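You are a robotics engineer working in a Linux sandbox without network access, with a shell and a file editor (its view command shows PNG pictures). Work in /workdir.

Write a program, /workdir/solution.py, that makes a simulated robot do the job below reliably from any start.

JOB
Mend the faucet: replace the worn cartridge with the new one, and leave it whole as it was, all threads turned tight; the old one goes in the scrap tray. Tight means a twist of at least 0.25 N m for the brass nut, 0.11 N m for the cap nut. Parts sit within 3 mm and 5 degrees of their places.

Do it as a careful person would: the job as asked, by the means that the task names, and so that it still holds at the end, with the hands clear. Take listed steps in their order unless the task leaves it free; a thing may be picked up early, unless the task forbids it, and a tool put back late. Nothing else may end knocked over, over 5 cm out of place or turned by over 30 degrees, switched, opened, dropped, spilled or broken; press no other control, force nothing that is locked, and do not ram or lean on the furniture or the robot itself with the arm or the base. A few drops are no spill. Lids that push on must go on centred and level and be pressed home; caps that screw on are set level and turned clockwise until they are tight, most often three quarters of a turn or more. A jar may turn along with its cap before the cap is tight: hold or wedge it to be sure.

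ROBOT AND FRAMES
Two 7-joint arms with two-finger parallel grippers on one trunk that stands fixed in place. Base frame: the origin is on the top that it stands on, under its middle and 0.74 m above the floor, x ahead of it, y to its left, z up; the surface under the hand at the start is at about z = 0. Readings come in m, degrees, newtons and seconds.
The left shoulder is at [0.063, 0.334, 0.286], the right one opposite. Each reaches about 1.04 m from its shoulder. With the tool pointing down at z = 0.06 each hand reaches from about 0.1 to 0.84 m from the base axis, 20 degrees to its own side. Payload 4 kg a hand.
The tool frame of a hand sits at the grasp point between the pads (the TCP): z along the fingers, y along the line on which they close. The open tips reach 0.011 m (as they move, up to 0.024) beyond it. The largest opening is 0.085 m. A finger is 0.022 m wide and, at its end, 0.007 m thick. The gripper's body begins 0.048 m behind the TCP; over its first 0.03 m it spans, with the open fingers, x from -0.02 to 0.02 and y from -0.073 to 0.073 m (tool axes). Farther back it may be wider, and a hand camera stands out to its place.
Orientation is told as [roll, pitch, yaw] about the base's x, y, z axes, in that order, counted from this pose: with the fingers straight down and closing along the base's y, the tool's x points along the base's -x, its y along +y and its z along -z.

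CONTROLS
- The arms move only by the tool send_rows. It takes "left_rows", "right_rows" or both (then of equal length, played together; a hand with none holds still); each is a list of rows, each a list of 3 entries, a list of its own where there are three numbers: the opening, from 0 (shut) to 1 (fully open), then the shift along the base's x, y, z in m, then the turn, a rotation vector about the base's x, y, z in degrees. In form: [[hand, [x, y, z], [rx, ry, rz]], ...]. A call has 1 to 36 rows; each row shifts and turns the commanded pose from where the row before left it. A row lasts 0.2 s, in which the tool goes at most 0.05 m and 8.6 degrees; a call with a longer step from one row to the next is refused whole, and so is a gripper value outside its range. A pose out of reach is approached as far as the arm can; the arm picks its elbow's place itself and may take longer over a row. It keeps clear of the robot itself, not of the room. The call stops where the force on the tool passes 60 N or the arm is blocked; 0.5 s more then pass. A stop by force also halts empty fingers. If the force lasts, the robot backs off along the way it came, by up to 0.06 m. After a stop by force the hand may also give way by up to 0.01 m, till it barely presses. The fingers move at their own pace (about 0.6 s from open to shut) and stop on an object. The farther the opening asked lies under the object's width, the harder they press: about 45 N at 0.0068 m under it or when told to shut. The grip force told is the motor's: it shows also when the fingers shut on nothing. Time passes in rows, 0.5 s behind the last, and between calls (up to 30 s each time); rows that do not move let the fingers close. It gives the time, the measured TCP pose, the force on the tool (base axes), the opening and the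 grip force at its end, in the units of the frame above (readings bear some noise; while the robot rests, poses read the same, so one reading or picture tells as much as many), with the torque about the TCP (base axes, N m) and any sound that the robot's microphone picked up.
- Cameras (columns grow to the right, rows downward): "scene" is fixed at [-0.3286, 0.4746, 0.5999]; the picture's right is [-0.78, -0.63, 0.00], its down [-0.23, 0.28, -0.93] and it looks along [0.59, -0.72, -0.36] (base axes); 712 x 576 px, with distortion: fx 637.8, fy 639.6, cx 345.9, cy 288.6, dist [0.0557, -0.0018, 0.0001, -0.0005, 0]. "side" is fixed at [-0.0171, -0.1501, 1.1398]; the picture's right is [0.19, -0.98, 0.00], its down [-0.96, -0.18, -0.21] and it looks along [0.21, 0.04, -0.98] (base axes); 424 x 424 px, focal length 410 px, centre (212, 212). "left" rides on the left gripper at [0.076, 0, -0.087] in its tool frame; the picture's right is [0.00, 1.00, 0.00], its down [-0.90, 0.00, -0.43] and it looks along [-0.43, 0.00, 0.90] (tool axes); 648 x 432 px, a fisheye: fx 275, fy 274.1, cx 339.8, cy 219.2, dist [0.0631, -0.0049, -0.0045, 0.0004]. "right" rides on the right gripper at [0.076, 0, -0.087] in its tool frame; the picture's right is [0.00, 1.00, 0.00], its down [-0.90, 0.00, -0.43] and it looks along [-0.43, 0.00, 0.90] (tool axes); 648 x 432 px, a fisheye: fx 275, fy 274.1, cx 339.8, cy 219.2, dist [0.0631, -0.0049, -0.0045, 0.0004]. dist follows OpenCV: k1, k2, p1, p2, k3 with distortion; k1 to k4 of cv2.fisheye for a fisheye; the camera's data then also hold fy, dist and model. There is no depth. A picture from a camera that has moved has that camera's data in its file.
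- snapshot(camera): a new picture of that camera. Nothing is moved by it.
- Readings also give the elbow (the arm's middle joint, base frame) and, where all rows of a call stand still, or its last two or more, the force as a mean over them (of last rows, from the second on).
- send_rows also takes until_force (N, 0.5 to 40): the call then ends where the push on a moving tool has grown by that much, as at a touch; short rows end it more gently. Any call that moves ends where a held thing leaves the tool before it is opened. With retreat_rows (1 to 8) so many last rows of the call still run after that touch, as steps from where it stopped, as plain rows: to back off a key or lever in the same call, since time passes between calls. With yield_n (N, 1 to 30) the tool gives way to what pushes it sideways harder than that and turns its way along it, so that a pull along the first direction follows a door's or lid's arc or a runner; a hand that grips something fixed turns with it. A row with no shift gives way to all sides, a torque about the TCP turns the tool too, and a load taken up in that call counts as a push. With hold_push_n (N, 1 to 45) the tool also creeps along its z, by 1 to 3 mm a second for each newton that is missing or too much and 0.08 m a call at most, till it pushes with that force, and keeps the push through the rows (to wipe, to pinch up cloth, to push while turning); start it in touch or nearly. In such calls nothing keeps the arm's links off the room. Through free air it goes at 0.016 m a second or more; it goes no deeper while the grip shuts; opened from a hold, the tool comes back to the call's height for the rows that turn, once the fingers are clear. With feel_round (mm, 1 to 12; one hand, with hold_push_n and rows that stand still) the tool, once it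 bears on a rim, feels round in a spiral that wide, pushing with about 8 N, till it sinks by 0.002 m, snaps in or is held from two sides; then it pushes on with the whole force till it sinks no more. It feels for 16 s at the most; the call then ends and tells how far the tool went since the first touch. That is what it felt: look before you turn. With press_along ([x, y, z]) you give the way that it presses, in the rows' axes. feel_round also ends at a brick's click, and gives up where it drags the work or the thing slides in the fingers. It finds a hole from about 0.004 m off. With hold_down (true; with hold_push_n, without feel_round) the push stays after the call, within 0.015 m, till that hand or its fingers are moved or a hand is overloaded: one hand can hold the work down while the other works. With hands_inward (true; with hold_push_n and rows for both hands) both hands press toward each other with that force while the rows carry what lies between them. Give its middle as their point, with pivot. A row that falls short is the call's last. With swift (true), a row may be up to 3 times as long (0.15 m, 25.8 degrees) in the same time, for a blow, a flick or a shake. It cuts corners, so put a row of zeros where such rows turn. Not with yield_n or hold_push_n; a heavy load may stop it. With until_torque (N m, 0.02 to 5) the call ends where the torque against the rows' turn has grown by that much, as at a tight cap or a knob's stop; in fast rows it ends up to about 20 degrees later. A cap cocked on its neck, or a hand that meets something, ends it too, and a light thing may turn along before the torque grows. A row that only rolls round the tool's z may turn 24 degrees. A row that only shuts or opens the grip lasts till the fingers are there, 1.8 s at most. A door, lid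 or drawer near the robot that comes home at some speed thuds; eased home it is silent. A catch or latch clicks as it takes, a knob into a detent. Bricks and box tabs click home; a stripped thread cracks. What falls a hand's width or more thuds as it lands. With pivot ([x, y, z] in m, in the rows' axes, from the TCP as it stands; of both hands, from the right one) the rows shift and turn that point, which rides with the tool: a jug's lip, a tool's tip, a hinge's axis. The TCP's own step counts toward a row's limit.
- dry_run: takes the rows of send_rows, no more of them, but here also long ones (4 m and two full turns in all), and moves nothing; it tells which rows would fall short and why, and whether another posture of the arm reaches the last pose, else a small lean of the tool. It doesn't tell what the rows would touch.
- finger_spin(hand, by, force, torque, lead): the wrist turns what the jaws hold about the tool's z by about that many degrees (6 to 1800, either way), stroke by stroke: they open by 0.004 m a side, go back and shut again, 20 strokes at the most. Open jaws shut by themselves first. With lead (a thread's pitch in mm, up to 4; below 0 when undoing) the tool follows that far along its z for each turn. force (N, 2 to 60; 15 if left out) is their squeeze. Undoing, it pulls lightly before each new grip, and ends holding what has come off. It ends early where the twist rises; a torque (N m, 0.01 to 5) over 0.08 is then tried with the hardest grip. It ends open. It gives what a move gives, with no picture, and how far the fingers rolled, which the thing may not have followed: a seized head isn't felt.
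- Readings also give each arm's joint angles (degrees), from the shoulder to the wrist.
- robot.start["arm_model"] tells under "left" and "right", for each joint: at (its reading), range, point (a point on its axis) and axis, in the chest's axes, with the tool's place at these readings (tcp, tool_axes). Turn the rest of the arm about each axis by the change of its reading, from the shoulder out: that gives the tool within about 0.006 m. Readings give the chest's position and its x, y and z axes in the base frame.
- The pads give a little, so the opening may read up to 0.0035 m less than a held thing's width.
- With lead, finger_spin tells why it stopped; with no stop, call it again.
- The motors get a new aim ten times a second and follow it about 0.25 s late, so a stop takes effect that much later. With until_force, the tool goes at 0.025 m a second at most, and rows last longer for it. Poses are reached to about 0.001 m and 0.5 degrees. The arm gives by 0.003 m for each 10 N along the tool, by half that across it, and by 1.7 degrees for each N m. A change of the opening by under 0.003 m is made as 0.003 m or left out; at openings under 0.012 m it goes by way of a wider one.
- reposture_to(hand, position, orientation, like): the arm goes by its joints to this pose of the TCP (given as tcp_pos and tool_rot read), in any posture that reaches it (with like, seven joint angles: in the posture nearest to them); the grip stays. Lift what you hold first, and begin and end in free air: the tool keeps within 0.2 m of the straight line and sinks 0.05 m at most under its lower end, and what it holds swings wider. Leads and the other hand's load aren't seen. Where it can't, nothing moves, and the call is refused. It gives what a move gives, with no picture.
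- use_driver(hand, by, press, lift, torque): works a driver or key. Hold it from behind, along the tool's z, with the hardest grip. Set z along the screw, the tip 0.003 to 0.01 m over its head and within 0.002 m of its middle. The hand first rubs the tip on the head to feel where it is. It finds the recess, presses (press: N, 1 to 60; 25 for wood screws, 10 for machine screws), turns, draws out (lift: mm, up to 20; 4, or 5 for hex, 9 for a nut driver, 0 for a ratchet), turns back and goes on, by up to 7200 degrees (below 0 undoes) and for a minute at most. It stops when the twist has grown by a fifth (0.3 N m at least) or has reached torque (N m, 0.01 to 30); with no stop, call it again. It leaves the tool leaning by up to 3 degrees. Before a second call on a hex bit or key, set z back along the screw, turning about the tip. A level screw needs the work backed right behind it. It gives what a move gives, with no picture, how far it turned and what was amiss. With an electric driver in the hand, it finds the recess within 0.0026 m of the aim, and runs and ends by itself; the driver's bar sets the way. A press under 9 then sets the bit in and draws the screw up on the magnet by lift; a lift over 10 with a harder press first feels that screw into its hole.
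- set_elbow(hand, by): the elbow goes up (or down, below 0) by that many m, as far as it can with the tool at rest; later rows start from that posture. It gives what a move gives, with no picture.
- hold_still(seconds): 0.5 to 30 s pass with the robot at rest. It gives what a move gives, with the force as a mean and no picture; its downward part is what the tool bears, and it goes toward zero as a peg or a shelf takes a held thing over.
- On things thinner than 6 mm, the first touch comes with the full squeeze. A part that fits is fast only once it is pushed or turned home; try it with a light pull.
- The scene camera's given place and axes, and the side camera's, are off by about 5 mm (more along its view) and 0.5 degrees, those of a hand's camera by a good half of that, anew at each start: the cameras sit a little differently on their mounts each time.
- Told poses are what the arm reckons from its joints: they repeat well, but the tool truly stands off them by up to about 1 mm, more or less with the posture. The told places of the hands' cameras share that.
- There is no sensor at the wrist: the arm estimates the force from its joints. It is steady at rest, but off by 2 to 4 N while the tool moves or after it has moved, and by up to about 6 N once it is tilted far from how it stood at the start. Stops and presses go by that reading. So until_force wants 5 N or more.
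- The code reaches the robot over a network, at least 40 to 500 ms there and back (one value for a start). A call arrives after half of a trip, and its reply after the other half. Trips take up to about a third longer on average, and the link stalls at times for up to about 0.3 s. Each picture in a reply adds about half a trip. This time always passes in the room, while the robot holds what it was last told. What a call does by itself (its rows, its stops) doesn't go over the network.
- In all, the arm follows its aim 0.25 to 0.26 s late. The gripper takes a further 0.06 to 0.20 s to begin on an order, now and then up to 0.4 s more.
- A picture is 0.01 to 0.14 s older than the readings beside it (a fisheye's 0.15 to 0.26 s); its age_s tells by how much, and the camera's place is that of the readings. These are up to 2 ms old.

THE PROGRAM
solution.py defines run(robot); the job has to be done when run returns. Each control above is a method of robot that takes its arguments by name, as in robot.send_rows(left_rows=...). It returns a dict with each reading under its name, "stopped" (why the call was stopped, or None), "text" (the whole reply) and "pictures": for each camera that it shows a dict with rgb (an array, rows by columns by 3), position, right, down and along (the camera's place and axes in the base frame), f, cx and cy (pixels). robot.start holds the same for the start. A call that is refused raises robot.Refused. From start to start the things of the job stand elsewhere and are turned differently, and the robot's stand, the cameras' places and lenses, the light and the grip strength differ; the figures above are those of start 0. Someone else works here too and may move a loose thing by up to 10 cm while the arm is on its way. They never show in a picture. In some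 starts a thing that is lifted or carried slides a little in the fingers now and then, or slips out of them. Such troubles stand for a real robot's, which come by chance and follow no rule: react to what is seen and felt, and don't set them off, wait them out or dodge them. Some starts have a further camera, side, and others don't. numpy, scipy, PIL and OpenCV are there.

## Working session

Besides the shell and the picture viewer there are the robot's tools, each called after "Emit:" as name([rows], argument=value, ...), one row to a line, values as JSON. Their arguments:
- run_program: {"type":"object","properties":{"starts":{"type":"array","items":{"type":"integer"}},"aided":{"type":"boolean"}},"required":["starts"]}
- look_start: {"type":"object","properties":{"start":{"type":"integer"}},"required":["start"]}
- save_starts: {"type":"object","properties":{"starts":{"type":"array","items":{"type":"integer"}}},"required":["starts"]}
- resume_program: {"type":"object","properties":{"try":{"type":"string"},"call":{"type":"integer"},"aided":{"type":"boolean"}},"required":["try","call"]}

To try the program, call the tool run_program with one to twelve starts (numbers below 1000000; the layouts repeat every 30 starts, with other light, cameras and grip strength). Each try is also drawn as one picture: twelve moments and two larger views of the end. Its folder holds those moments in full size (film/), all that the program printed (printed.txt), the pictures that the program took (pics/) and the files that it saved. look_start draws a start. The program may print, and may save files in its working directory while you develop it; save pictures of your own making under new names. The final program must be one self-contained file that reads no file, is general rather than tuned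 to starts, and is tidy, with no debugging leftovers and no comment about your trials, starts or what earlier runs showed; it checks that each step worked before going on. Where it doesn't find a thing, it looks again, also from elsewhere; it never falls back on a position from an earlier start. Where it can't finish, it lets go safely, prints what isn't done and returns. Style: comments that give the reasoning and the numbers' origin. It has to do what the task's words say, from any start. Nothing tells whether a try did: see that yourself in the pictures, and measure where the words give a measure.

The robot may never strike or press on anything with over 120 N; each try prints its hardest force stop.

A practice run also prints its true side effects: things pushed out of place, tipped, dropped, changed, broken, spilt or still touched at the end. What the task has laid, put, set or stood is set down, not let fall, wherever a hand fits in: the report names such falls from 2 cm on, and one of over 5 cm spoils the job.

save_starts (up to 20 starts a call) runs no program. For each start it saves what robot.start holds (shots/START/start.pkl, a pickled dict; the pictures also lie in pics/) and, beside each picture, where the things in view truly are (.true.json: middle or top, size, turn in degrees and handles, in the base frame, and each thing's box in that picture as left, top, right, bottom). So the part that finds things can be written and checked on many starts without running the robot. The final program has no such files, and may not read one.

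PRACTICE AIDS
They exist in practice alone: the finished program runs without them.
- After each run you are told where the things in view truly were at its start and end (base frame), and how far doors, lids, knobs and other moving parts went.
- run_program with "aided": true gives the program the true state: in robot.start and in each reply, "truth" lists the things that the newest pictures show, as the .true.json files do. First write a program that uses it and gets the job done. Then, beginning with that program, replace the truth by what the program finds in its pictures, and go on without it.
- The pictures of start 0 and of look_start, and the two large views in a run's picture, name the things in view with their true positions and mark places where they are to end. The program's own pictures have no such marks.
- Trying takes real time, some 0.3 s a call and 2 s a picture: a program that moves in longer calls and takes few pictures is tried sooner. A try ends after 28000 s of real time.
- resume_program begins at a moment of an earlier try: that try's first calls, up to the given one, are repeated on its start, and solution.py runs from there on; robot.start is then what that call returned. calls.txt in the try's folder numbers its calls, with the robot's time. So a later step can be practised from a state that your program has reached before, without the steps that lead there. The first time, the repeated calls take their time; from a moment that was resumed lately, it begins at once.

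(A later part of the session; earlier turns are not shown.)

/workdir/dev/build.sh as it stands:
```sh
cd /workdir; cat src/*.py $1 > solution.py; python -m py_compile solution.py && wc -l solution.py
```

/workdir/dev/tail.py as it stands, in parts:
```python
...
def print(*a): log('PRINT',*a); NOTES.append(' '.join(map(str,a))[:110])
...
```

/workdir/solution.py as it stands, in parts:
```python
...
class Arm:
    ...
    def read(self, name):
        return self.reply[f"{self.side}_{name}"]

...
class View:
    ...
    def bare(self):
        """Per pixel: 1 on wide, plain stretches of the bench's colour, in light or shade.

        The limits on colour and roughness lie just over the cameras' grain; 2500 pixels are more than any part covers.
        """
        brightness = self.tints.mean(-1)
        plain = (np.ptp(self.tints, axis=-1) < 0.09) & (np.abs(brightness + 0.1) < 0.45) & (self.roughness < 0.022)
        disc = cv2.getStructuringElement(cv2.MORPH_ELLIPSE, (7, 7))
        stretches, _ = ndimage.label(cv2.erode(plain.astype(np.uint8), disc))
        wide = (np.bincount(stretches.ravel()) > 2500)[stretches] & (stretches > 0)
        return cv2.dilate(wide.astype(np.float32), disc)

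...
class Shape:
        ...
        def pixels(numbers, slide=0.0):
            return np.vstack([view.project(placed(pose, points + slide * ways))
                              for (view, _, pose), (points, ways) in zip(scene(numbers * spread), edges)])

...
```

```bash
cd /workdir; sed -n 860,1300p solution.py
```

```text
    """The frame of the red rectangle of the tray's size, or None. Part of it may be hidden, so 30 % of it will do."""
    cell = 0.004
    points = bench_points(cell, TRAY_RIM)
    red = np.sum([view.tinted(bright_red, points) for view in views], 0)
    shown = np.sum([view.shows(points) for view in views], 0)
    share = (red / np.maximum(shown, min(len(views), 2))).astype(np.float32)
    found = []
    for yaw in range(0, 180, 6):
        outside = (np.abs(grid((0.11, 0.11), cell) @ turned(yaw * UP))[..., :2] - TRAY_HALF).max(-1)
        pattern = ((outside < 0) - 0.5 * ((outside > 0.008) & (outside < 0.03))) / (outside < 0).sum()
        found.append((*peak(cv2.filter2D(share, -1, pattern), points), turned(yaw * UP)))
    score, position, turn = max(found, key=first)
    return at_height(frame(position, turn), 0) if score > 0.3 else None


def find_blue(views):
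    """Roughly where the new cartridge's blue body stands, or None."""
    points = bench_points(0.004, 0.025)
    blue = np.sum([view.tinted(bright_blue, points) for view in views], 0) / len(views)
    score, position = peak(ndimage.gaussian_filter(blue, 2), points)
    return at_height(frame(position), 0) if score > 0.15 else None


def settled(views, part, pose):
    """Refines a rough pose of a part that rests on something level; also scores it, with 1 at best.

    The score is the mean of how many of its edges are found and of how well they run along the picture's.
    """
    def posed(numbers):
        return shifted(spun(pose, numbers[2], placed(pose, part.waist)), [numbers[0], numbers[1], 0])

    numbers, shares = align(lambda numbers: [(view, part.shape, posed(numbers)) for view in views],
                            (0.003, 0.003, 3), (4, 2.5, 1.5, 1.5))
    fits = [matches(view, part.shape, posed(numbers), np.zeros((1, 3)))[0] for view in views]
    return posed(numbers), np.mean(shares + fits)


def turns_of(part, pose, step):
    """The pose turned about the vertical, in steps that move no point of the part by more than a length."""
    if part.is_round(pose):
        return [pose]
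    waist = placed(pose, part.waist)
    extent = max(np.linalg.norm(ball[:2] - waist[:2]) + ball[3] for ball in carried(pose, part.balls))
    return [spun(pose, angle, waist) for angle in np.arange(0, 360, np.degrees(step / extent))]


def guesses(view, part, lie, points):
    """The three likeliest rough poses of a part that lies in that way, with its waist over one of the points."""
    # Within a patch of 0.1 m on one level, the camera sees much the same edges of it.
    patches = np.floor((points - points.min(0)) / [0.1, 0.1, 0.001]) @ [1, 1e2, 1e4]
    found, best = [], []
    for patch in (points[patches == number] for number in np.unique(patches)):
        centre = patch.mean(0)
        for turn in turns_of(part, shifted(part.resting(lie), centre), 4 * view.pixel_at(centre)):
            bulk = carried(turn, part.balls)[:, :3] + (patch - centre)[:, None]
            shifts = (patch - centre)[view.is_bare(bulk).mean(1) < 0.3]
            if len(shifts):
                fits = matches(view, part.shape, turn, shifts, COARSE)
                found += [(fits[k], shifted(turn, shifts[k])) for k in np.argsort(-fits)[:20]]
    for _, pose in sorted(found, key=first, reverse=True):
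        if len(best) < 3 and all(level_distance(pose, other) > 0.008 for other in best):
            best.append(pose)
    return best


def find_loose(views, part, lies, points, before=None):
    """The likeliest pose of a part that rests on one of the points in one of the lies, and its score.

    before is an earlier view from the first one's pose; with it, only what is new since then counts.
    """
    view = views[0]
    body = points[:, None] + circle(0.8 * part.radius, 8) + 0.015 * UP
    likely = view.tinted(part.tint, body) & ~view.is_bare(body)
    if before is not None:
        likely &= view.has_changed(before, body)
    points = points[likely.mean(1) > 0.2]
    if not len(points):
        return None, 0.0
    found = [settled(views, part, sought(view, part.shape, pose, 3 * view.pixel_at(pose[:3, 3]))[0])
             for lie in lies for pose in guesses(view, part, lie, points)]
    return max(found, key=second, default=(None, 0.0))


def find_on_faucet(view, part, faucet):
    """The likeliest pose of a part on the faucet's axis, home or caught higher up, and its score."""
    home = shifted(faucet, part.seat * UP)
    rises = np.arange(0, part.snag - part.seat, 0.001)[:, None] * UP
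    turns = [spun(home, angle, home[:3, 3]) for angle in np.arange(0, 360, 1.5 if part is LEVER else 360)]
    fits = np.array([matches(view, part.shape, turn, rises) for turn in turns])
    turn, rise = np.unravel_index(fits.argmax(), fits.shape)
    pose, score = settled([view], part, shifted(turns[turn], rises[rise]))
    return pose, score * (level_distance(pose, home) < 0.003)


def find_in_hand(view, part, held):
    """The part's likeliest pose in the tool's frame, and the share of its edges that is found there.

    held is where it was thought to be. The pads centre it and keep it square
    to them, but it can slide and turn between them.
    """
    pinch = placed(held, part.pinch * UP)

    def posed(numbers):
        slide, drop, swing, spin = numbers
        swung = frame([pinch[0] + slide, 0, pinch[2] + drop], turned([0, swing, 0])) @ frame(-pinch)
        return swung @ held @ frame(rotation=turned(spin * UP))

    found = []
    for drop, swing in ((0, 0), (0.003, 0), (-0.003, 0), (0.006, 0), (0, 5), (0, -5), (0, 10), (0, -10)):
        start = np.array([0, drop, swing, 0])
        numbers, (share,) = align(lambda n: [(view, part.shape, view.tool @ posed(start + n))],
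                                  (0.001, 0.003, 4, 3), (6, 4, 2.5, 1.5, 1.5))
        found.append((share - 0.03 * bool(drop or swing), posed(start + numbers)))
    share, pose = max(found, key=first)
    return pose, share


# ---------------------------------------------------------------------------
# Room on the bench
# ---------------------------------------------------------------------------

def hand_balls(gap):
    """(x, y, z, radius) of balls that stand for the gripper, its camera and the wrist, in the tool's frame.

    Fingers, body and camera follow the gripper's stated sizes; the rest is as the fixed cameras show it.
    """
    tip = tip_reach(gap)
    half = [(x, gap / 2 + 0.004, tip - 0.005, 0.006) for x in (-0.006, 0.006)]
    half += [(0, gap / 2 + 0.004, tip - 0.016, 0.011), (0, gap / 2 + 0.01, tip - 0.035, 0.017),
             (0, gap / 5 + 0.036, -0.045, 0.022), (0.055, 0.03, -0.155, 0.022), (0.074, 0.012, -0.102, 0.022)]
    middle = [(0, 0, -0.085, 0.042), (0, 0, -0.13, 0.046), (0, 0, -0.19, 0.05), (0, 0, -0.25, 0.05),
              (0.055, 0, -0.11, 0.02), (-0.035, 0, -0.115, 0.025)]
    return np.vstack([half, np.multiply(half, [1, -1, 1, 1]), middle])


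def carried(pose, balls):
    balls = np.asarray(balls, float)
    return np.c_[placed(pose, balls[:, :3]), balls[:, 3]]


def headroom(pose, gap):
    """The height of the hand's lowest point."""
    balls = carried(pose, hand_balls(gap))
    return (balls[:, 2] - balls[:, 3]).min()


def block(pose, top, radius=0.0, half=(0.0, 0.0)):
    """Something that stands on the bench: a rectangle round a level pose, with a rounded margin, up to top."""
    return (*pose[:2, 3], *pose[:2, 0], *half, radius, top)


def distances(blocks, points):
    """From each of the blocks to each of the points."""
    x, y, cos, sin, half_x, half_y, radius, top = np.reshape(blocks, (-1, 8)).T[:, :, None]
    x, y = points[:, 0] - x, points[:, 1] - y
    beside = np.hypot(np.maximum(np.abs(x * cos + y * sin) - half_x, 0),
                      np.maximum(np.abs(y * cos - x * sin) - half_y, 0))
    return np.hypot(np.maximum(beside - radius, 0), np.maximum(points[:, 2] - top, 0))


# The pole between the arms and its foot.
MAST = block(frame([-0.01, 0, 0]), 2.0, 0.045, (0.055, 0))


class Bench:
    """Where the job's things are, and where there is room between them.

    Whatever was never seen to be bare bench and is none of the job's things is
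    taken to be as tall as the tallest thing there, the leaflet.
    """

    CELL, TALL, MARGIN = 0.005, 0.27, 0.025

    def __init__(self, faucet, obstacles):
        self.faucet, self.tray = faucet, None
        self.places = {part: self.home(part) for part in (CAP, LEVER, DOME, NUT, WORN)}
        self.obstacles = obstacles
        self.cells = bench_points(self.CELL)
        self.shown, self.bare = np.zeros((2, *self.cells.shape[:2]))
        self.known = np.zeros(self.cells.shape[:2], bool)
        self.to_strange = np.zeros(self.cells.shape[:2])

    def home(self, part):
        return shifted(self.faucet, part.seat * UP)

    def on_faucet(self, pose):
        return level_distance(pose, self.faucet) < 0.01

    def on_slab(self, points):
        return (np.abs(placed(np.linalg.inv(self.faucet), points)[..., :2] - [0.04, 0]) < (0.11, 0.07)).all(-1)

    def in_tray(self, points, margin=0.0):
        return (np.abs(placed(np.linalg.inv(self.tray), points)[..., :2]) < np.subtract(TRAY_HALF, margin)).all(-1)

    def supports(self, part, points, refuted=()):
        """Those of the points where a loose part could be, each set on the bench, the slab or the tray's floor."""
        others = [placed(place, other.waist) for other, place in self.places.items() if other is not part]
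        taken = [block(frame(point), 1.0) for point in (self.faucet[:3, 3], *others, *refuted)]
        points = points[(self.from_strange(points) > -0.03) & (distances(taken, points).min(0) > 0.02)]
        return np.c_[points[:, :2], SLAB_TOP * self.on_slab(points) + TRAY_FLOOR * self.in_tray(points)]

    def other_changes(self, part):
        """Balls round what has changed since the start, but for that part: the faucet's head and the other parts."""
        places = [(other, place) for other, place in self.places.items() if other is not part]
        places += [(other, self.home(other)) for other in (CAP, LEVER, DOME, WORN)]
        return np.vstack([carried(place, other.balls) for other, place in places]) + [0, 0, 0, 0.008]

    def blocks(self, without=None, at_faucet=False):
        """The known things but for one part; the faucet itself is left out for work on it."""
        blocks = [MAST, *self.obstacles]
        if not at_faucet:
            blocks += [block(self.faucet @ frame([0.04, 0, 0]), SLAB_TOP, half=(0.11, 0.07)),
                       block(self.faucet, 0.142, 0.029),
                       block(self.faucet @ frame([0.075, 0, 0]), 0.13, 0.014, (0.075, 0))]  # the spout
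        if self.tray is not None:
            x, y = TRAY_HALF
            for side in (-1, 1):
                blocks += [block(self.tray @ frame([side * x, 0, 0]), TRAY_RIM, half=(0, y)),
                           block(self.tray @ frame([0, side * y, 0]), TRAY_RIM, half=(x, 0))]
        for part, place in self.places.items():
            if part is not without and not (at_faucet and self.on_faucet(place)):
                blocks += [block(frame(ball[:3]), ball[2] + ball[3], ball[3]) for ball in carried(place, part.balls)]
        return blocks

    def note(self, *views):
        """Takes in what the views show of the bare bench."""
        for view in views:
            shown = view.shows(self.cells)
            self.shown += shown
            self.bare += shown & (sampled(view.bare, view.project(self.cells)) > 0.5)
        cells = self.cells.reshape(-1, 3)
        known = distances(self.blocks(), cells).min(0) < self.MARGIN  # with their shadows
        if self.tray is not None:
            known |= self.in_tray(cells)
        self.known |= known.reshape(self.known.shape)
        strange = (self.bare < np.maximum(2, 0.2 * self.shown)) & ~self.known
        strange = ndimage.binary_opening(strange, np.ones((4, 4)))  # specks under 2 cm are stains and shadows
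        strange[[0, -1]] = strange[:, [0, -1]] = True
        self.to_strange = self.CELL * (ndimage.distance_transform_edt(~strange)
                                       - ndimage.distance_transform_edt(strange))

    def from_strange(self, points):
        """How far the points are from anything strange; below 0 within it."""
        beside = sampled(self.to_strange, (points[:, :2] - self.cells[0, 0, :2]) / self.CELL)
        above = points[:, 2] - self.TALL
        return np.hypot(np.maximum(beside, 0), np.maximum(above, 0)) + np.minimum(np.maximum(beside, above), 0)

    def crowding(self, blocks, hand, load=np.empty((0, 4))):
        """A cost that grows as balls come within the margin of things; 1 or more where the hand meets a known one."""
        balls = np.vstack([hand, load])
        gaps = np.vstack([distances(blocks, balls), self.from_strange(balls).clip(0)]) - balls[:, 3]
        cost = (np.maximum(self.MARGIN - gaps.min(1), 0) ** 2).sum() / self.MARGIN
        meets = gaps[:, :len(hand)].min(1) < -0.004  # the balls are a little fatter than the hand
        return cost + meets[:-1].any() + 0.2 * meets[-1]

    def free_spot(self, part, shoulder, nearest=0.33, farthest=0.55, room=0.14):
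        """A place for a part, near the faucet and with room round it, at that distance from the shoulder.

        By default the hand can still come straight down on it after it has been moved by 0.1 m.
        """
        points = self.cells[::2, ::2].reshape(-1, 3)
        x, y, _ = (points - shoulder).T
        points = points[(np.hypot(x, y) > nearest) & (np.hypot(x, y) < farthest) & (np.abs(bearing((x, y))) < 68)]
        blocks, strange = np.array(self.blocks(part)), self.from_strange(points)
        apart = distances(blocks, points)
        from_any = np.minimum(apart.min(0), strange) * ~self.in_tray(points)
        from_tall = np.minimum(apart[blocks[:, -1] > 0.045].min(0), strange)
        way = np.linalg.norm(points - self.faucet[:3, 3], axis=1)
        return frame(peak(np.minimum(from_tall, room) + 1.5 * np.minimum(from_any, 0.08) - 0.15 * way, points)[1])


# ---------------------------------------------------------------------------
# The job
# ---------------------------------------------------------------------------

TRAVEL = 0.245  # at this height of the TCP, fingers and load pass over the faucet, ...
OVERHEAD = 0.36  # ... at this one over the leaflet too
LOOKOUT = 0.33  # empty fingers pass over everything
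STROKE = 286.0  # the wrist's roll, with 30 degrees to spare at each end


def all_round(pose):
    return [spun(pose, yaw, pose[:3, 3]) for yaw in range(0, 360, 15)]


def alike(part, pose):
    """The poses at which a part looks the same."""
    return all_round(pose) if part.is_round(pose) else [pose]


class Job:
    def __init__(self, robot):
        self.robot = robot
        self.arm, self.idle_arm = Arm(robot, "right"), Arm(robot, "left")
        self.eye = Eye(self.arm)
        self.bench = None
        self.first_views = []  # of the bench as it was at first
        self.part = self.held = None  # what was last gripped, and its pose in the tool's frame
        self.undone = set()  # the nuts that have been off their threads

    # ----- Getting about -----

    def cost(self, pose, blocks, gap, load=np.empty((0, 4))):
        """How awkward a pose of the tool is; 1 or more if the arm can't take it."""
        posture = self.arm.posture(pose)
        if posture is None or distances(MAST, np.linspace(*posture[1], 6)).min() < 0.055:  # the forearm's radius
            return 1.0
        if headroom(pose, gap) < -0.003:
            return 1.0
        return self.bench.crowding(blocks, carried(pose, hand_balls(gap)), carried(pose, load))

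    def straight_above(self, pose):
        """The fingers-down pose over a pose, at the height for travel."""
        return self.arm.rolled(at_height(pose, TRAVEL)[:3, 3], self.arm.roll_of(pose))

    def easiest(self, part, places, held):
        """The least cost, and the tool's pose for it, of having the part in hand at one of the places."""
        arm, inverse, gap = self.arm, np.linalg.inv(held), part.width + 0.022
        at_faucet = self.bench.on_faucet(places[0])
        blocks, load, roll_now = self.bench.blocks(part, at_faucet), carried(held, part.balls), arm.roll_of(arm.aim)
        best = (1.0, None)
        for pose in (place @ inverse for place in places):
            roll = arm.roll_of(pose)
            if (-90 if part.pitch and at_faucet else -150) <= roll <= 150:  # a nut needs room for its first turn
                cost = 0.0003 * angle_between(pose[:3, 2], -UP) + 0.00001 * abs(roll - roll_now)
                if cost < best[0]:
                    cost += self.cost(pose, blocks, gap, load)
                if cost < best[0] and self.cost(at_height(pose, TRAVEL), blocks, gap) < 1:
                    best = (cost, pose)
        return best

    def travel(self, goal):
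        """Rises, crosses the bench and stops above the goal, at the height for travel."""
        arm = self.arm
        arm.rise(TRAVEL, step=0.03)
        arm.keep_elbow_up()
        if abs(arm.read("joint angles")[0]) > 135 and not arm.holding:  # the shoulder has wound round, to near its stop
            arm.unfold([0.33, np.clip(arm.aim[1, 3], -0.55, 0), HIGH])
        part = self.part if arm.holding else None
        blocks = self.bench.blocks(part, at_faucet=True)
        load = carried(self.held, part.balls) if part else np.empty((0, 4))

        def in_front(pose):  # of the arms' columns and the mast
            return shifted(pose, [max(0.26 - pose[0, 3], 0), 0, 0])

        def cost(route):
            rows = [pose for a, b in zip([arm.aim] + route, route) for pose in arm.path(a, b)]
            return 0.001 * len(route) + sum(self.cost(pose, blocks, arm.gap, load) + 0.0002 for pose in rows)

        end = at_height(goal, max(goal[2, 3], TRAVEL))
        routes = [[end], [in_front(arm.aim), in_front(end), end],
                  [self.straight_above(arm.aim), self.straight_above(end), end]]
        routes += [[at_height(pose, OVERHEAD) for pose in [arm.aim] + route] + [end] for route in routes]
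        for pose in min(routes, key=cost):
            if not np.allclose(pose, arm.aim, atol=0.002):
                arm.move(pose)

    # ----- Looking -----

    def lookouts(self):
        """Rounds of poses from which the camera sees the whole bench, each round from another side.

        From this height a picture spans some 0.8 m, so views 0.3 m apart show each place at least twice.
        """
        sides = (-0.45, -0.15, 0.12) if self.arm.aim[1, 3] < -0.15 else (0.12, -0.15, -0.45)
        return [[tool_pose([0.33, y, LOOKOUT], 180) for y in sides],
                [self.arm.rolled([0.3, y - 0.05, LOOKOUT], 90) for y in sides[::-1]],
                [self.arm.rolled([0.42, y - 0.05, LOOKOUT], -90) for y in sides]]

    def look_from(self, pose):
        self.arm.move(pose)
        return self.eye.look()

    def survey(self):
        """Finds faucet, tray and new cartridge, and calibrates the camera on the faucet."""
        arm, views, faucet = self.arm, self.first_views, None
        self.idle_arm.unfold([0.3, 0.44, 0.45])  # out of the way, in front of its own shoulder
        arm.unfold([0.33, arm.aim[1, 3], HIGH])
        for poses in self.lookouts():
            arm.rise(LOOKOUT)
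            views += [self.look_from(pose) for pose in poses]
            if faucet is None:
                faucet = self.measure_faucet(views)
            tray, blue = find_tray(views), find_blue(views)
            if not any(found is None for found in (faucet, tray, blue)):
                break
        else:
            raise Trouble("the faucet, the tray or the new cartridge was not found")
        self.bench = Bench(faucet, [block(frame(arm.shoulder), 0.6, 0.05),
                                    block(frame(self.idle_arm.shoulder), 2.0, 0.06),
                                    block(self.idle_arm.aim, 2.0, 0.08)])
        self.bench.tray, self.bench.places[NEW] = tray, blue
        self.bench.note(*views)

    def measure_faucet(self, views):
        """The faucet's exact frame, or None; the views that this takes are added to the list."""
        guess, _ = find_faucet(views)
        views.append(self.look_from(self.arm.rolled(at_height(guess, LOOKOUT)[:3, 3], 60)))
        faucet, score = find_faucet(views)
        if score < 0.08 or level_distance(faucet, guess) > 0.03:
            return None
        for z, roll in ((0.235, 135), (0.235, 45), (0.235, -45), (0.235, -135), (LOOKOUT, -120)):
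            views.append(self.look_from(self.arm.rolled(at_height(faucet, z)[:3, 3], roll)))
        return calibrate(views[-6:], faucet)

    def spots_round(self, view, part, point, within, refuted=()):
        """The points within that distance of a point where a part could rest, three pixels apart."""
        point = point * [1, 1, 0]
        points = point + grid((within, within), 3 * view.pixel_at(point)).reshape(-1, 3)
        return self.bench.supports(part, points, refuted)

    def sight(self, part, place, within):
        """Looks from here for a part that lies as it did at a place, within that distance; its pose or None."""
        view = self.eye.look()
        points = self.spots_round(view, part, placed(place, part.waist), within)
        pose, score = find_loose([view], part, part.lies_like(place), points)
        return pose if score > 0.5 else None

    def examine(self, part, lies, point, within):
        """Looks closely from two sides at what is near a point; the part's likeliest pose there, and its score."""
        blocks, views = self.bench.blocks(part), []
        heights = np.linspace(point[2] + max(part.height, part.width) + 0.03, LOOKOUT, 5)
        aside = frame([-0.03, 0, 0])  # toward the camera, the view is clear of the fingers
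        self.arm.gap = WIDEST
        for rolls in ((-120, -90, -60, -30), (30, 60, 90, 120)):
            pose = min((self.lookout_over(point, roll, z) @ aside for roll in rolls for z in heights),
                       key=lambda pose: self.cost(pose, blocks, WIDEST) + 0.1 * pose[2, 3])
            self.travel(pose)
            views.append(self.look_from(pose))
        return find_loose(views, part, lies, self.spots_round(views[0], part, point, within))

    def seen_on_faucet(self, part):
        """Where on the faucet a part is, or None."""
        self.travel(self.grasp_at(part, self.bench.home(part)))
        pose, score = find_on_faucet(self.eye.look(), part, self.bench.faucet)
        return pose if score > 0.55 else None  # the rings of what lies under it score up to 0.5

    def spot_it(self, view, part, before, refuted):
        """Where the waist of a lost part may be in a view from afar, or None.

        Against an earlier view from the same pose, it is what is new, however
```

```bash
cd /workdir; sed -n 1300,1746p solution.py
```

```text
        Against an earlier view from the same pose, it is what is new, however
        it lies. Without one, only its upright outline is distinct enough.
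        """
        points = self.spots_round(view, part, view.tool[:3, 3], 0.36, refuted)
        points = points[~view.is_behind(self.bench.other_changes(part), points + 0.015 * UP)]
        guess, score = find_loose([view], part, part.distinct_lies if before else [UPRIGHT], points, before)
        return placed(guess, part.waist) if score > (0.4 if before else 0.55) else None

    def search(self, part, last):
        """Looks for a part that is not where it should be, first near where it last was, then all over the bench."""
        bench, refuted = self.bench, []
        self.arm.set_gap(WIDEST)
        fell_near_faucet = level_distance(last, bench.faucet) < 0.05
        place = self.seen_on_faucet(part) if fell_near_faucet else None
        if place is not None:
            return place
        again = sorted(self.first_views, key=lambda view: level_distance(view.tool, last) - view.shows(last[:3, 3]))
        others = [self.lookout_over(last[:3, 3], roll, LOOKOUT) for roll in (0, 90)] + sum(self.lookouts()[1:], [])
        for lookout, before in [(view.tool, view) for view in again] + [(pose, None) for pose in others]:
            self.travel(lookout)
            view = self.look_from(lookout)
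            for _ in range(2):
                point = self.spot_it(view, part, before, refuted)
                if point is None:
                    break
                place, score = self.examine(part, part.distinct_lies, point, 0.03)
                if score > 0.55:
                    return place
                refuted.append(point)
        if fell_near_faucet:  # chrome on chrome is hard to see; the grip will tell
            return shifted(bench.home(part), part.rest * UP)
        raise Gone("it is nowhere to be seen")

    def lookout_over(self, point, roll, z):
        """A pose above a point, or as near to that as the upright hand can go at any roll and clear of the mast."""
        offset = (point - self.arm.shoulder) * [1, 1, 0]
        x, y, _ = self.arm.shoulder + unit(offset) * np.clip(np.linalg.norm(offset), 0.24, 0.58)
        return self.arm.rolled([max(x, 0.18), y, z], roll)

    # ----- Taking hold -----

    def grasp_at(self, part, place, roll=0.0):
        """The upright pose for a part on the faucet; the camera stands over the lever's handle."""
        if part is LEVER:
            return place @ part.grasp(180)
        return self.arm.rolled(placed(place, part.grasp(0)[:3, 3]), roll)

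    def plan(self, part, places, targets):
        """The tool's pose, and the part's in its frame, for the easiest way from one of the places to a target.

        If no one grasp serves at both ends, it is the easiest at the places.
        """
        # The camera sees most of a lever from over its handle. Tilts up to 32 degrees keep the hand over the bench.
        yaws = {180: 0, 0: 0.002, 150: 0.004, 210: 0.004, 30: 0.006, -30: 0.006} if part is LEVER else {0: 0}
        best = (2.0, None, None)
        for tilt in sorted(range(-32, 33, 8), key=abs):
            for yaw, extra in yaws.items():
                held = np.linalg.inv(part.grasp(yaw, tilt))
                cost, grasp = self.easiest(part, places, held)
                if grasp is not None and cost + extra < best[0]:
                    cost += extra + self.easiest(part, targets, held)[0]
                    best = min(best, (cost, grasp, held), key=first)
        if best[1] is None:
            raise Gone("the hand can't get at it")
        return best[1:]

    def close_on(self, part, grasp, held, width=None):
        """Comes down round the part from just above it and grips it."""
        if not self.arm.lower(grasp, within=0.004, force=10, step=0.005):
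            raise Lost("the fingers came down on something")
        self.arm.grip(width or part.width)
        self.part, self.held = part, held

    def hover(self, part, place, grasp):
        """The grasp's pose, raised till the fingertips clear the part."""
        top = max(z + radius for _, _, z, radius in carried(place, part.balls))
        return at_height(grasp, top + 0.01 + tip_reach(0))

    def take(self, part, targets):
        """Takes a part from wherever it is, upright and in a grasp that suits the targets."""
        arm, bench = self.arm, self.bench
        for _ in range(8):
            place = bench.places[part]
            if bench.on_faucet(place):
                return self.take_off(part, targets)
            if place[2, 2] < 0.5:
                self.turn_over(part)
                continue
            grasp, held = self.plan(part, alike(part, place), targets)
            arm.gap = min(part.width + 0.02, WIDEST)
            self.travel(grasp)
            seen = self.sight(part, place, 0.12)  # someone may have moved it by 0.1 m
            bench.places[part] = self.search(part, place) if seen is None else seen
            if seen is None or level_distance(seen, place) > 0.02:
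                continue
            bench.note(self.eye.view)
            grasp, held = self.plan(part, alike(part, seen), targets)
            self.travel(grasp)
            arm.move(self.hover(part, seen, grasp), step=0.03)
            near = self.sight(part, seen, 0.02)
            bench.places[part] = self.search(part, seen) if near is None else near
            if near is None or level_distance(near, seen) > 0.008:
                continue  # it was moved meanwhile
            grasp = near @ np.linalg.inv(seen) @ grasp
            arm.move(self.hover(part, near, grasp))
            return self.close_on(part, grasp, held)
        raise Trouble("it does not stay upright where it was seen")

    def plan_turn(self, part, place, look_ahead=True):
        """For a fallen part: the cost of standing it up, the tool's pose to grip it and the one to let it go in.

        Near the bench the hand tilts by some 65 degrees either way, and not in
        every direction. So a part is let go leaning, to tip upright by itself;
        where that can't be done at once, it is first laid the way that suits.
        """
        # A tilted hand needs its length of room, and the wrist bends farther the farther out it is.
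        spots = [self.bench.free_spot(part, self.arm.shoulder, out, out + 0.1, room=0.25) for out in (0.42, 0.52, 0.62)]
        across, width = part.grip_across(place)
        waist, grips = placed(place, part.waist), []
        room = min(placed(part.resting(place[:3, :3]), part.waist)[2] - 0.002, 0.012)
        for yaw in bearing(across) + np.array([-90, 90]):
            for tilt in range(-54, 67, 12):
                held = np.linalg.inv(pinching(waist, room, width, yaw, tilt)) @ place
                cost, grasp = self.easiest(part, alike(part, place), held)
                if grasp is not None and headroom(grasp, width + 0.02) > 0.002:
                    grips.append((cost, grasp, held))

        def laid(turn):
            return [pose for spot in spots for pose in all_round(spot @ part.resting(turn))]

        def best_to(ends, onward):
            best = (1.0, None, None)
            for taking, grasp, held in grips:
                tool = ends[0] @ np.linalg.inv(held)
                fall = max(0.002 - min(headroom(tool, gap) for gap in (width, width + 0.02)), 0)
                if angle_between(tool[:3, 2], -UP) < 68 and fall < 0.019 and taking + onward + 2 * fall < best[0]:
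                    leaving, goal = self.easiest(part, [shifted(end, fall * UP) for end in ends], held)
                    best = min(best, (taking + onward + 2 * fall + leaving, grasp, goal), key=first)
            return best

        plans = [best_to(laid(turned([0, -lean, 0])), 0.001 * lean) for lean in range(part.lean, -1, -10)]
        if look_ahead and min(plans, key=first)[0] > 0.15:
            for lie in (lie for lie in part.lies if lie[2, 2] < 0.5):
                for end in laid(lie)[::3]:
                    if best_to([end], 0)[0] < 1:
                        plans.append(best_to([end], 0.1 + self.plan_turn(part, end, look_ahead=False)[0]))
        return min(plans, key=first)

    def turn_over(self, part):
        """Brings a fallen part upright, or nearer to that, and finds it again."""
        arm, place = self.arm, self.bench.places[part]
        _, grasp, goal = self.plan_turn(part, place)
        if grasp is None:
            raise Gone("the hand can't stand it up as it lies")
        _, width = part.grip_across(place)
        arm.gap = width + 0.02
        self.travel(grasp)
        arm.keep_elbow_up()  # tilting swings it out sideways, where it would come down on things
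        arm.move(shifted(grasp, 0.05 * UP), step=0.03)
        self.close_on(part, grasp, np.linalg.inv(grasp) @ place, width)
        self.travel(goal)
        arm.keep_elbow_up()
        arm.move(shifted(goal, 0.04 * UP), step=0.03)
        arm.lower(goal, within=0.005, step=0.004)
        arm.set_gap(width + 0.02)
        arm.move(arm.aim @ frame([0, 0, -0.05]), step=0.01)
        arm.rise(0.12, step=0.03)
        spot = placed(goal @ self.held, part.waist)
        place, score = self.examine(part, part.lies, spot, 0.05)
        found = score > 0.38  # nothing else is near, so faint edges will do
        self.bench.places[part] = place if found else self.search(part, frame(spot))

    def take_off(self, part, targets):
        """Unscrews or pulls a part off the faucet. As everywhere, the fingers come with 10 mm to spare on each side."""
        arm, place = self.arm, self.bench.places[part]
        if part in (WORN, NEW):
            grasp, held = self.plan(part, all_round(place), targets)
        else:
            grasp = self.grasp_at(part, place, -STROKE / 2 if part.pitch else 0.0)
            held = np.linalg.inv(grasp) @ place
        arm.gap = part.width + 0.02
        self.travel(grasp)
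        self.close_on(part, grasp, held)
        if part.pitch:
            self.unscrew(part)
        arm.move(shifted(arm.aim, 0.02 * UP), step=0.004)  # a push fit lets go at up to 40 N, 13 mm of the arm's give

    # ----- Threads -----

    def regrip(self, part, undone, roll, squeeze=0.014):
        """Lets go of a nut that is so many degrees from its seat, rolls the wrist and takes hold again."""
        place = shifted(self.bench.home(part), part.pitch * np.clip(undone, 0, THREAD) / 360 * UP)
        grasp = self.grasp_at(part, place, roll)
        self.arm.set_gap(part.width + 0.012)
        self.arm.move(grasp)
        self.arm.keep_elbow_up()
        self.arm.grip(part.width, squeeze)
        self.held = np.linalg.inv(grasp) @ place

    def comes_off(self):
        """Pulls lightly, with the 18 N of 6 mm of the arm's give; tells whether the part followed."""
        z = self.arm.pose[2, 3]
        for _ in range(2):
            self.arm.nudge(0.003)
            if self.arm.pose[2, 3] > z + 0.002:
                return True
        self.arm.nudge(-0.006)
        return False

    def unscrew(self, part):
        """Undoes a nut stroke by stroke, till it follows a light pull; the thread takes four strokes."""
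        for stroke in range(1, 9):
            self.arm.twist(STROKE, self.bench.faucet[:3, 3], part.pitch * STROKE / 360)
            if (stroke * STROKE > THREAD or part in self.undone) and self.comes_off():
                self.undone.add(part)
                return
            self.regrip(part, stroke * STROKE, -STROKE / 2)
        raise Trouble("it does not come off its thread")

    def screw_on(self, part):
        """Turns a nut that rests on its thread till it is tight.

        The arm's torque reading wanders by 0.1 N m, too much to stop on. So
        the last of the thread goes in small steps, and the readings beyond the
        seat are held against those before it. The pads slip at 0.3 N m on the
        cap and 0.9 on the brass nut, which is over the twist needed and spares
        the thread.
        """
        arm, axis = self.arm, self.bench.faucet[:3, 3]
        # The grip grows to its full force over 6.8 mm, once the pads have given by 2 mm. This asks for 40 N.
        squeeze = 0.002 + 0.0068 * 40 / max(arm.read("grasp_force"), 20)
        arm.nudge(-0.001)
        done, twists = 45.0, []
        arm.twist(-done, axis, -part.pitch * done / 360)  # once it bites, the hand may let go and stand upright
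        while done < THREAD + 450:
            self.regrip(part, THREAD - done, STROKE / 2, squeeze)
            left = STROKE
            while left > 10:
                angle = min(left, max(THREAD - 75 - done, 15))
                arm.twist(-angle, axis, -part.pitch * angle / 360 * (done < THREAD))
                done, left = done + angle, left - angle
                if done >= THREAD - 75:
                    twists.append(arm.read("torque")[2])
                if done >= THREAD + 45 and np.mean(twists[-4:]) - np.mean(twists[:4]) > max(part.tight, 0.2):
                    return
        raise Trouble("it does not get tight")

    # ----- Setting down -----

    def carry(self, targets):
        """Takes the part in hand to above the easiest target; returns the tool's pose that sets it there."""
        part = self.part
        _, goal = self.easiest(part, targets, self.held)
        if goal is None:
            raise Trouble("it can't be set there as it is held")
        target = goal @ self.held
        self.travel(goal)
        held, share = find_in_hand(self.eye.look(), part, self.held)
        if share > 0.35:  # else the touch has to do
            self.held = held
        return target @ np.linalg.inv(self.held)

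    def put_down(self, goal):
        """Sets the part in hand on the bench or in the tray, lets go and sees that it stands."""
        arm, part = self.arm, self.part
        arm.move(shifted(goal, 0.04 * UP), step=0.03)  # over anything flat that was put there meanwhile
        if not arm.lower(shifted(goal, -0.006 * UP), within=0.016, step=0.004):
            self.bench.obstacles.append(block(frame((goal @ self.held)[:3, 3]), 0.04, 0.02))
            raise Trouble("something is in its way")
        place = self.bench.places[part] = goal @ self.held
        arm.set_gap(part.width + 0.02)
        arm.move(self.hover(part, place, goal), step=0.02)
        seen = self.sight(part, place, 0.02)
        if seen is not None:
            self.bench.places[part] = seen

    def spots(self, part, lie=UPRIGHT):
        return all_round(self.bench.free_spot(part, self.arm.shoulder) @ part.resting(lie))

    def tray_spots(self):
        offsets = [(0, 0), (0.03, 0.022), (0.03, -0.022), (-0.03, 0.022), (-0.03, -0.022)]
        return [pose for x, y in offsets for pose in all_round(self.bench.tray @ frame([x, y, TRAY_FLOOR]))]

    def tray_has_moved(self):
        """Looks for the tray anew, from here or else from elsewhere."""
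        views, before = [self.eye.look()], self.bench.tray
        for lookout in [None] + sum(self.lookouts(), []):
            if lookout is not None:
                self.travel(at_height(lookout, OVERHEAD))
                views.append(self.eye.look())
            tray = find_tray(views)
            if tray is not None:
                self.bench.tray = tray
                return len(views) > 1 or level_distance(tray, before) > 0.012
        raise Trouble("the tray is nowhere to be seen")

    def set_on(self, part):
        """Lowers the part in hand on to the faucet till it rests where it is pressed or turned home."""
        arm, home = self.arm, self.bench.home(part)
        for _ in range(3):
            goal = self.carry(alike(part, home))
            resting = goal[2, 3] + part.rest
            arm.move(shifted(goal, (part.snag + 0.006 - part.seat) * UP), step=0.02)
            arm.sounds.clear()
            for _ in range(3):
                arm.lower(shifted(at_height(arm.aim, goal[2, 3]), -0.004 * UP), step=0.004)
                if arm.pose[2, 3] < resting + 0.002:
                    return
                arm.feel()
                if arm.pose[2, 3] < resting + 0.003:
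                    return
        arm.rise(TRAVEL, step=0.01)
        raise Trouble("it does not go on")

    def lever_turn(self):
        """By how many degrees the lever on the faucet is turned from its place."""
        home = self.bench.home(LEVER)
        pose, score = find_on_faucet(self.eye.look(), LEVER, self.bench.faucet)
        if score < 0.35:
            raise Lost("the lever is not to be seen on the faucet")
        return wrapped(bearing(pose[:, 0]) - bearing(home[:, 0]))

    def press_home(self, part):
        """Lets go of lever or dome and presses on its top with the fingertips till it snaps in."""
        arm, place = self.arm, shifted(self.bench.home(part), part.rest * UP)
        grasp = self.grasp_at(part, place, arm.roll_of(arm.aim))
        touch = at_height(grasp, place[2, 3] + part.height + tip_reach(part.press_gap))
        above = shifted(touch, 0.008 * UP)
        for _ in range(3):
            arm.set_gap(part.width + 0.016)
            arm.rise(above[2, 3], step=0.02)
            arm.move(above)
            turn = self.lever_turn() if part is LEVER else 0.0
            if abs(turn) < 2:  # of the 5 degrees allowed
                break
            self.close_on(part, grasp, np.linalg.inv(grasp) @ place)
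            arm.twist(-turn, place[:3, 3])
        arm.set_gap(part.press_gap)
        arm.lower(shifted(touch, -0.004 * UP))
        for _ in range(9):  # 9 N a step; push fits take up to 45 N and the arm stops at 60
            if any("snap" in sound for sound in arm.sounds) or arm.push > 50:
                break
            arm.nudge(-0.003 if arm.push < 40 else -0.0015)
        arm.move(above, step=0.01)
        if not any("snap" in sound for sound in arm.sounds):
            raise Trouble("it did not snap in")
        if part is LEVER and abs(self.lever_turn()) > 3.5:
            raise Trouble("it points the wrong way")

    # ----- The steps -----

    def remove(self, part):
        """Takes a part off the faucet and lays it on the bench, unless it has come to lie there already."""
        if self.bench.on_faucet(self.bench.places[part]):
            self.take(part, self.spots(part))
            self.put_down(self.carry(self.spots(part)))

    def is_scrapped(self, part):
        return self.bench.in_tray(carried(self.bench.places[part], part.balls)[:, :3]).all()

    def scrap(self, part):
        """Stands a part in the tray; one that has fallen in is set down anew if there is room to take it."""
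        try:
            self.take(part, self.tray_spots())
        except Gone:
            if self.is_scrapped(part):
                return
            raise
        goal = self.carry(self.tray_spots())
        for _ in range(3):
            if not self.tray_has_moved():
                break
            goal = self.carry(self.tray_spots())
        self.put_down(goal)
        self.arm.rise(TRAVEL)
        self.tray_has_moved()
        if not self.is_scrapped(part):
            raise Trouble("it is not in the tray")

    def fit(self, part):
        """Puts a part in its place on the faucet and makes it fast."""
        arm, home = self.arm, self.bench.home(part)
        self.take(part, alike(part, home))
        self.set_on(part)
        self.bench.places[part] = home
        if part.pitch:
            self.screw_on(part)
        elif part.press_gap:
            self.press_home(part)
        arm.set_gap(part.width + 0.016)
        arm.rise(TRAVEL, step=0.03)

    def let_go(self):
        """Empties the hand: a part in the air is set down on the bench, one on the faucet stays there."""
        arm = self.arm
        if arm.holding:
            part, place = self.part, arm.pose @ self.held
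            if self.bench.on_faucet(place) and place[2, 3] < part.seat + part.rest + 0.004:
                self.bench.places[part] = place
            else:
                self.put_down(self.carry(self.spots(part, self.bench.places[part][:3, :3])))  # as it was taken
        arm.set_gap(arm.read("opening") + 0.02)
        arm.rise(TRAVEL, step=0.02)

    def clear_away(self):
        """Leaves the hand empty and high over the work."""
        try:
            self.let_go()
            self.arm.rise(LOOKOUT)
        except (Trouble, self.robot.Refused) as trouble:
            print(f"The hand could not be cleared: {trouble}.")

    def persist(self, step, part):
        """Does a step; after a mishap it finds the part again and starts the step anew."""
        mishap = lost_at = None
        for _ in range(6):
            try:
                if mishap:
                    self.let_go()
                if lost_at is not None:
                    self.bench.places[part], lost_at = self.search(part, lost_at), None
                return step(part)
            except Trouble as trouble:
                print(f"{part.name}: {trouble}")
                mishap = trouble
                if isinstance(trouble, Gone):
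                    break
                if isinstance(trouble, Lost):
                    lost_at = self.arm.pose
        raise mishap


def run(robot):
    job = Job(robot)
    steps = [("take off", job.remove, part) for part in (CAP, LEVER, DOME, NUT)]
    steps += [("scrap", job.scrap, WORN)]
    steps += [("fit", job.fit, part) for part in (NEW, NUT, DOME, LEVER, CAP)]
    try:
        job.survey()
        while steps:
            job.persist(*steps[0][1:])
            steps.pop(0)
        print("The faucet is mended.")
    except (Trouble, robot.Refused) as trouble:
        print(f"Gave up: {trouble}. Not done: " + ", ".join(f"{verb} the {part.name}" for verb, _, part in steps) + ".")
    finally:
        job.clear_away()
```

```bash
cd /workdir; python - <<'E'
import re,glob
reps={
"The limits on colour and roughness lie just over the cameras' grain; 2500 pixels are more than any part covers.":
"The limits on colour and roughness lie just over the cameras' grain; from afar, no part covers 2500 pixels.",
"From this height a picture spans some 0.8 m, so views 0.3 m apart show each place at least twice.":
"From this height the fisheye takes in over 0.4 m to each side, so views 0.3 m apart overlap widely.",
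}
for f in glob.glob('src/*.py'):
    s=open(f).read(); t=s
    for a,b in reps.items():
        if a in t: t=t.replace(a,b); print(f,'ok')
    if t!=s: open(f,'w').write(t)
E
sh dev/build.sh; python dev/unused.py; python -c "import solution"; awk 'length>120' solution.py | wc -l; wc -l solution.py; cp solution.py bak/solution_026.py; cp -r src bak/src_026
```

```text
src/50_job.py ok
src/20_sight.py ok
1746 solution.py
unused run 1732
local bright_blue green
0
1746 solution.py
```

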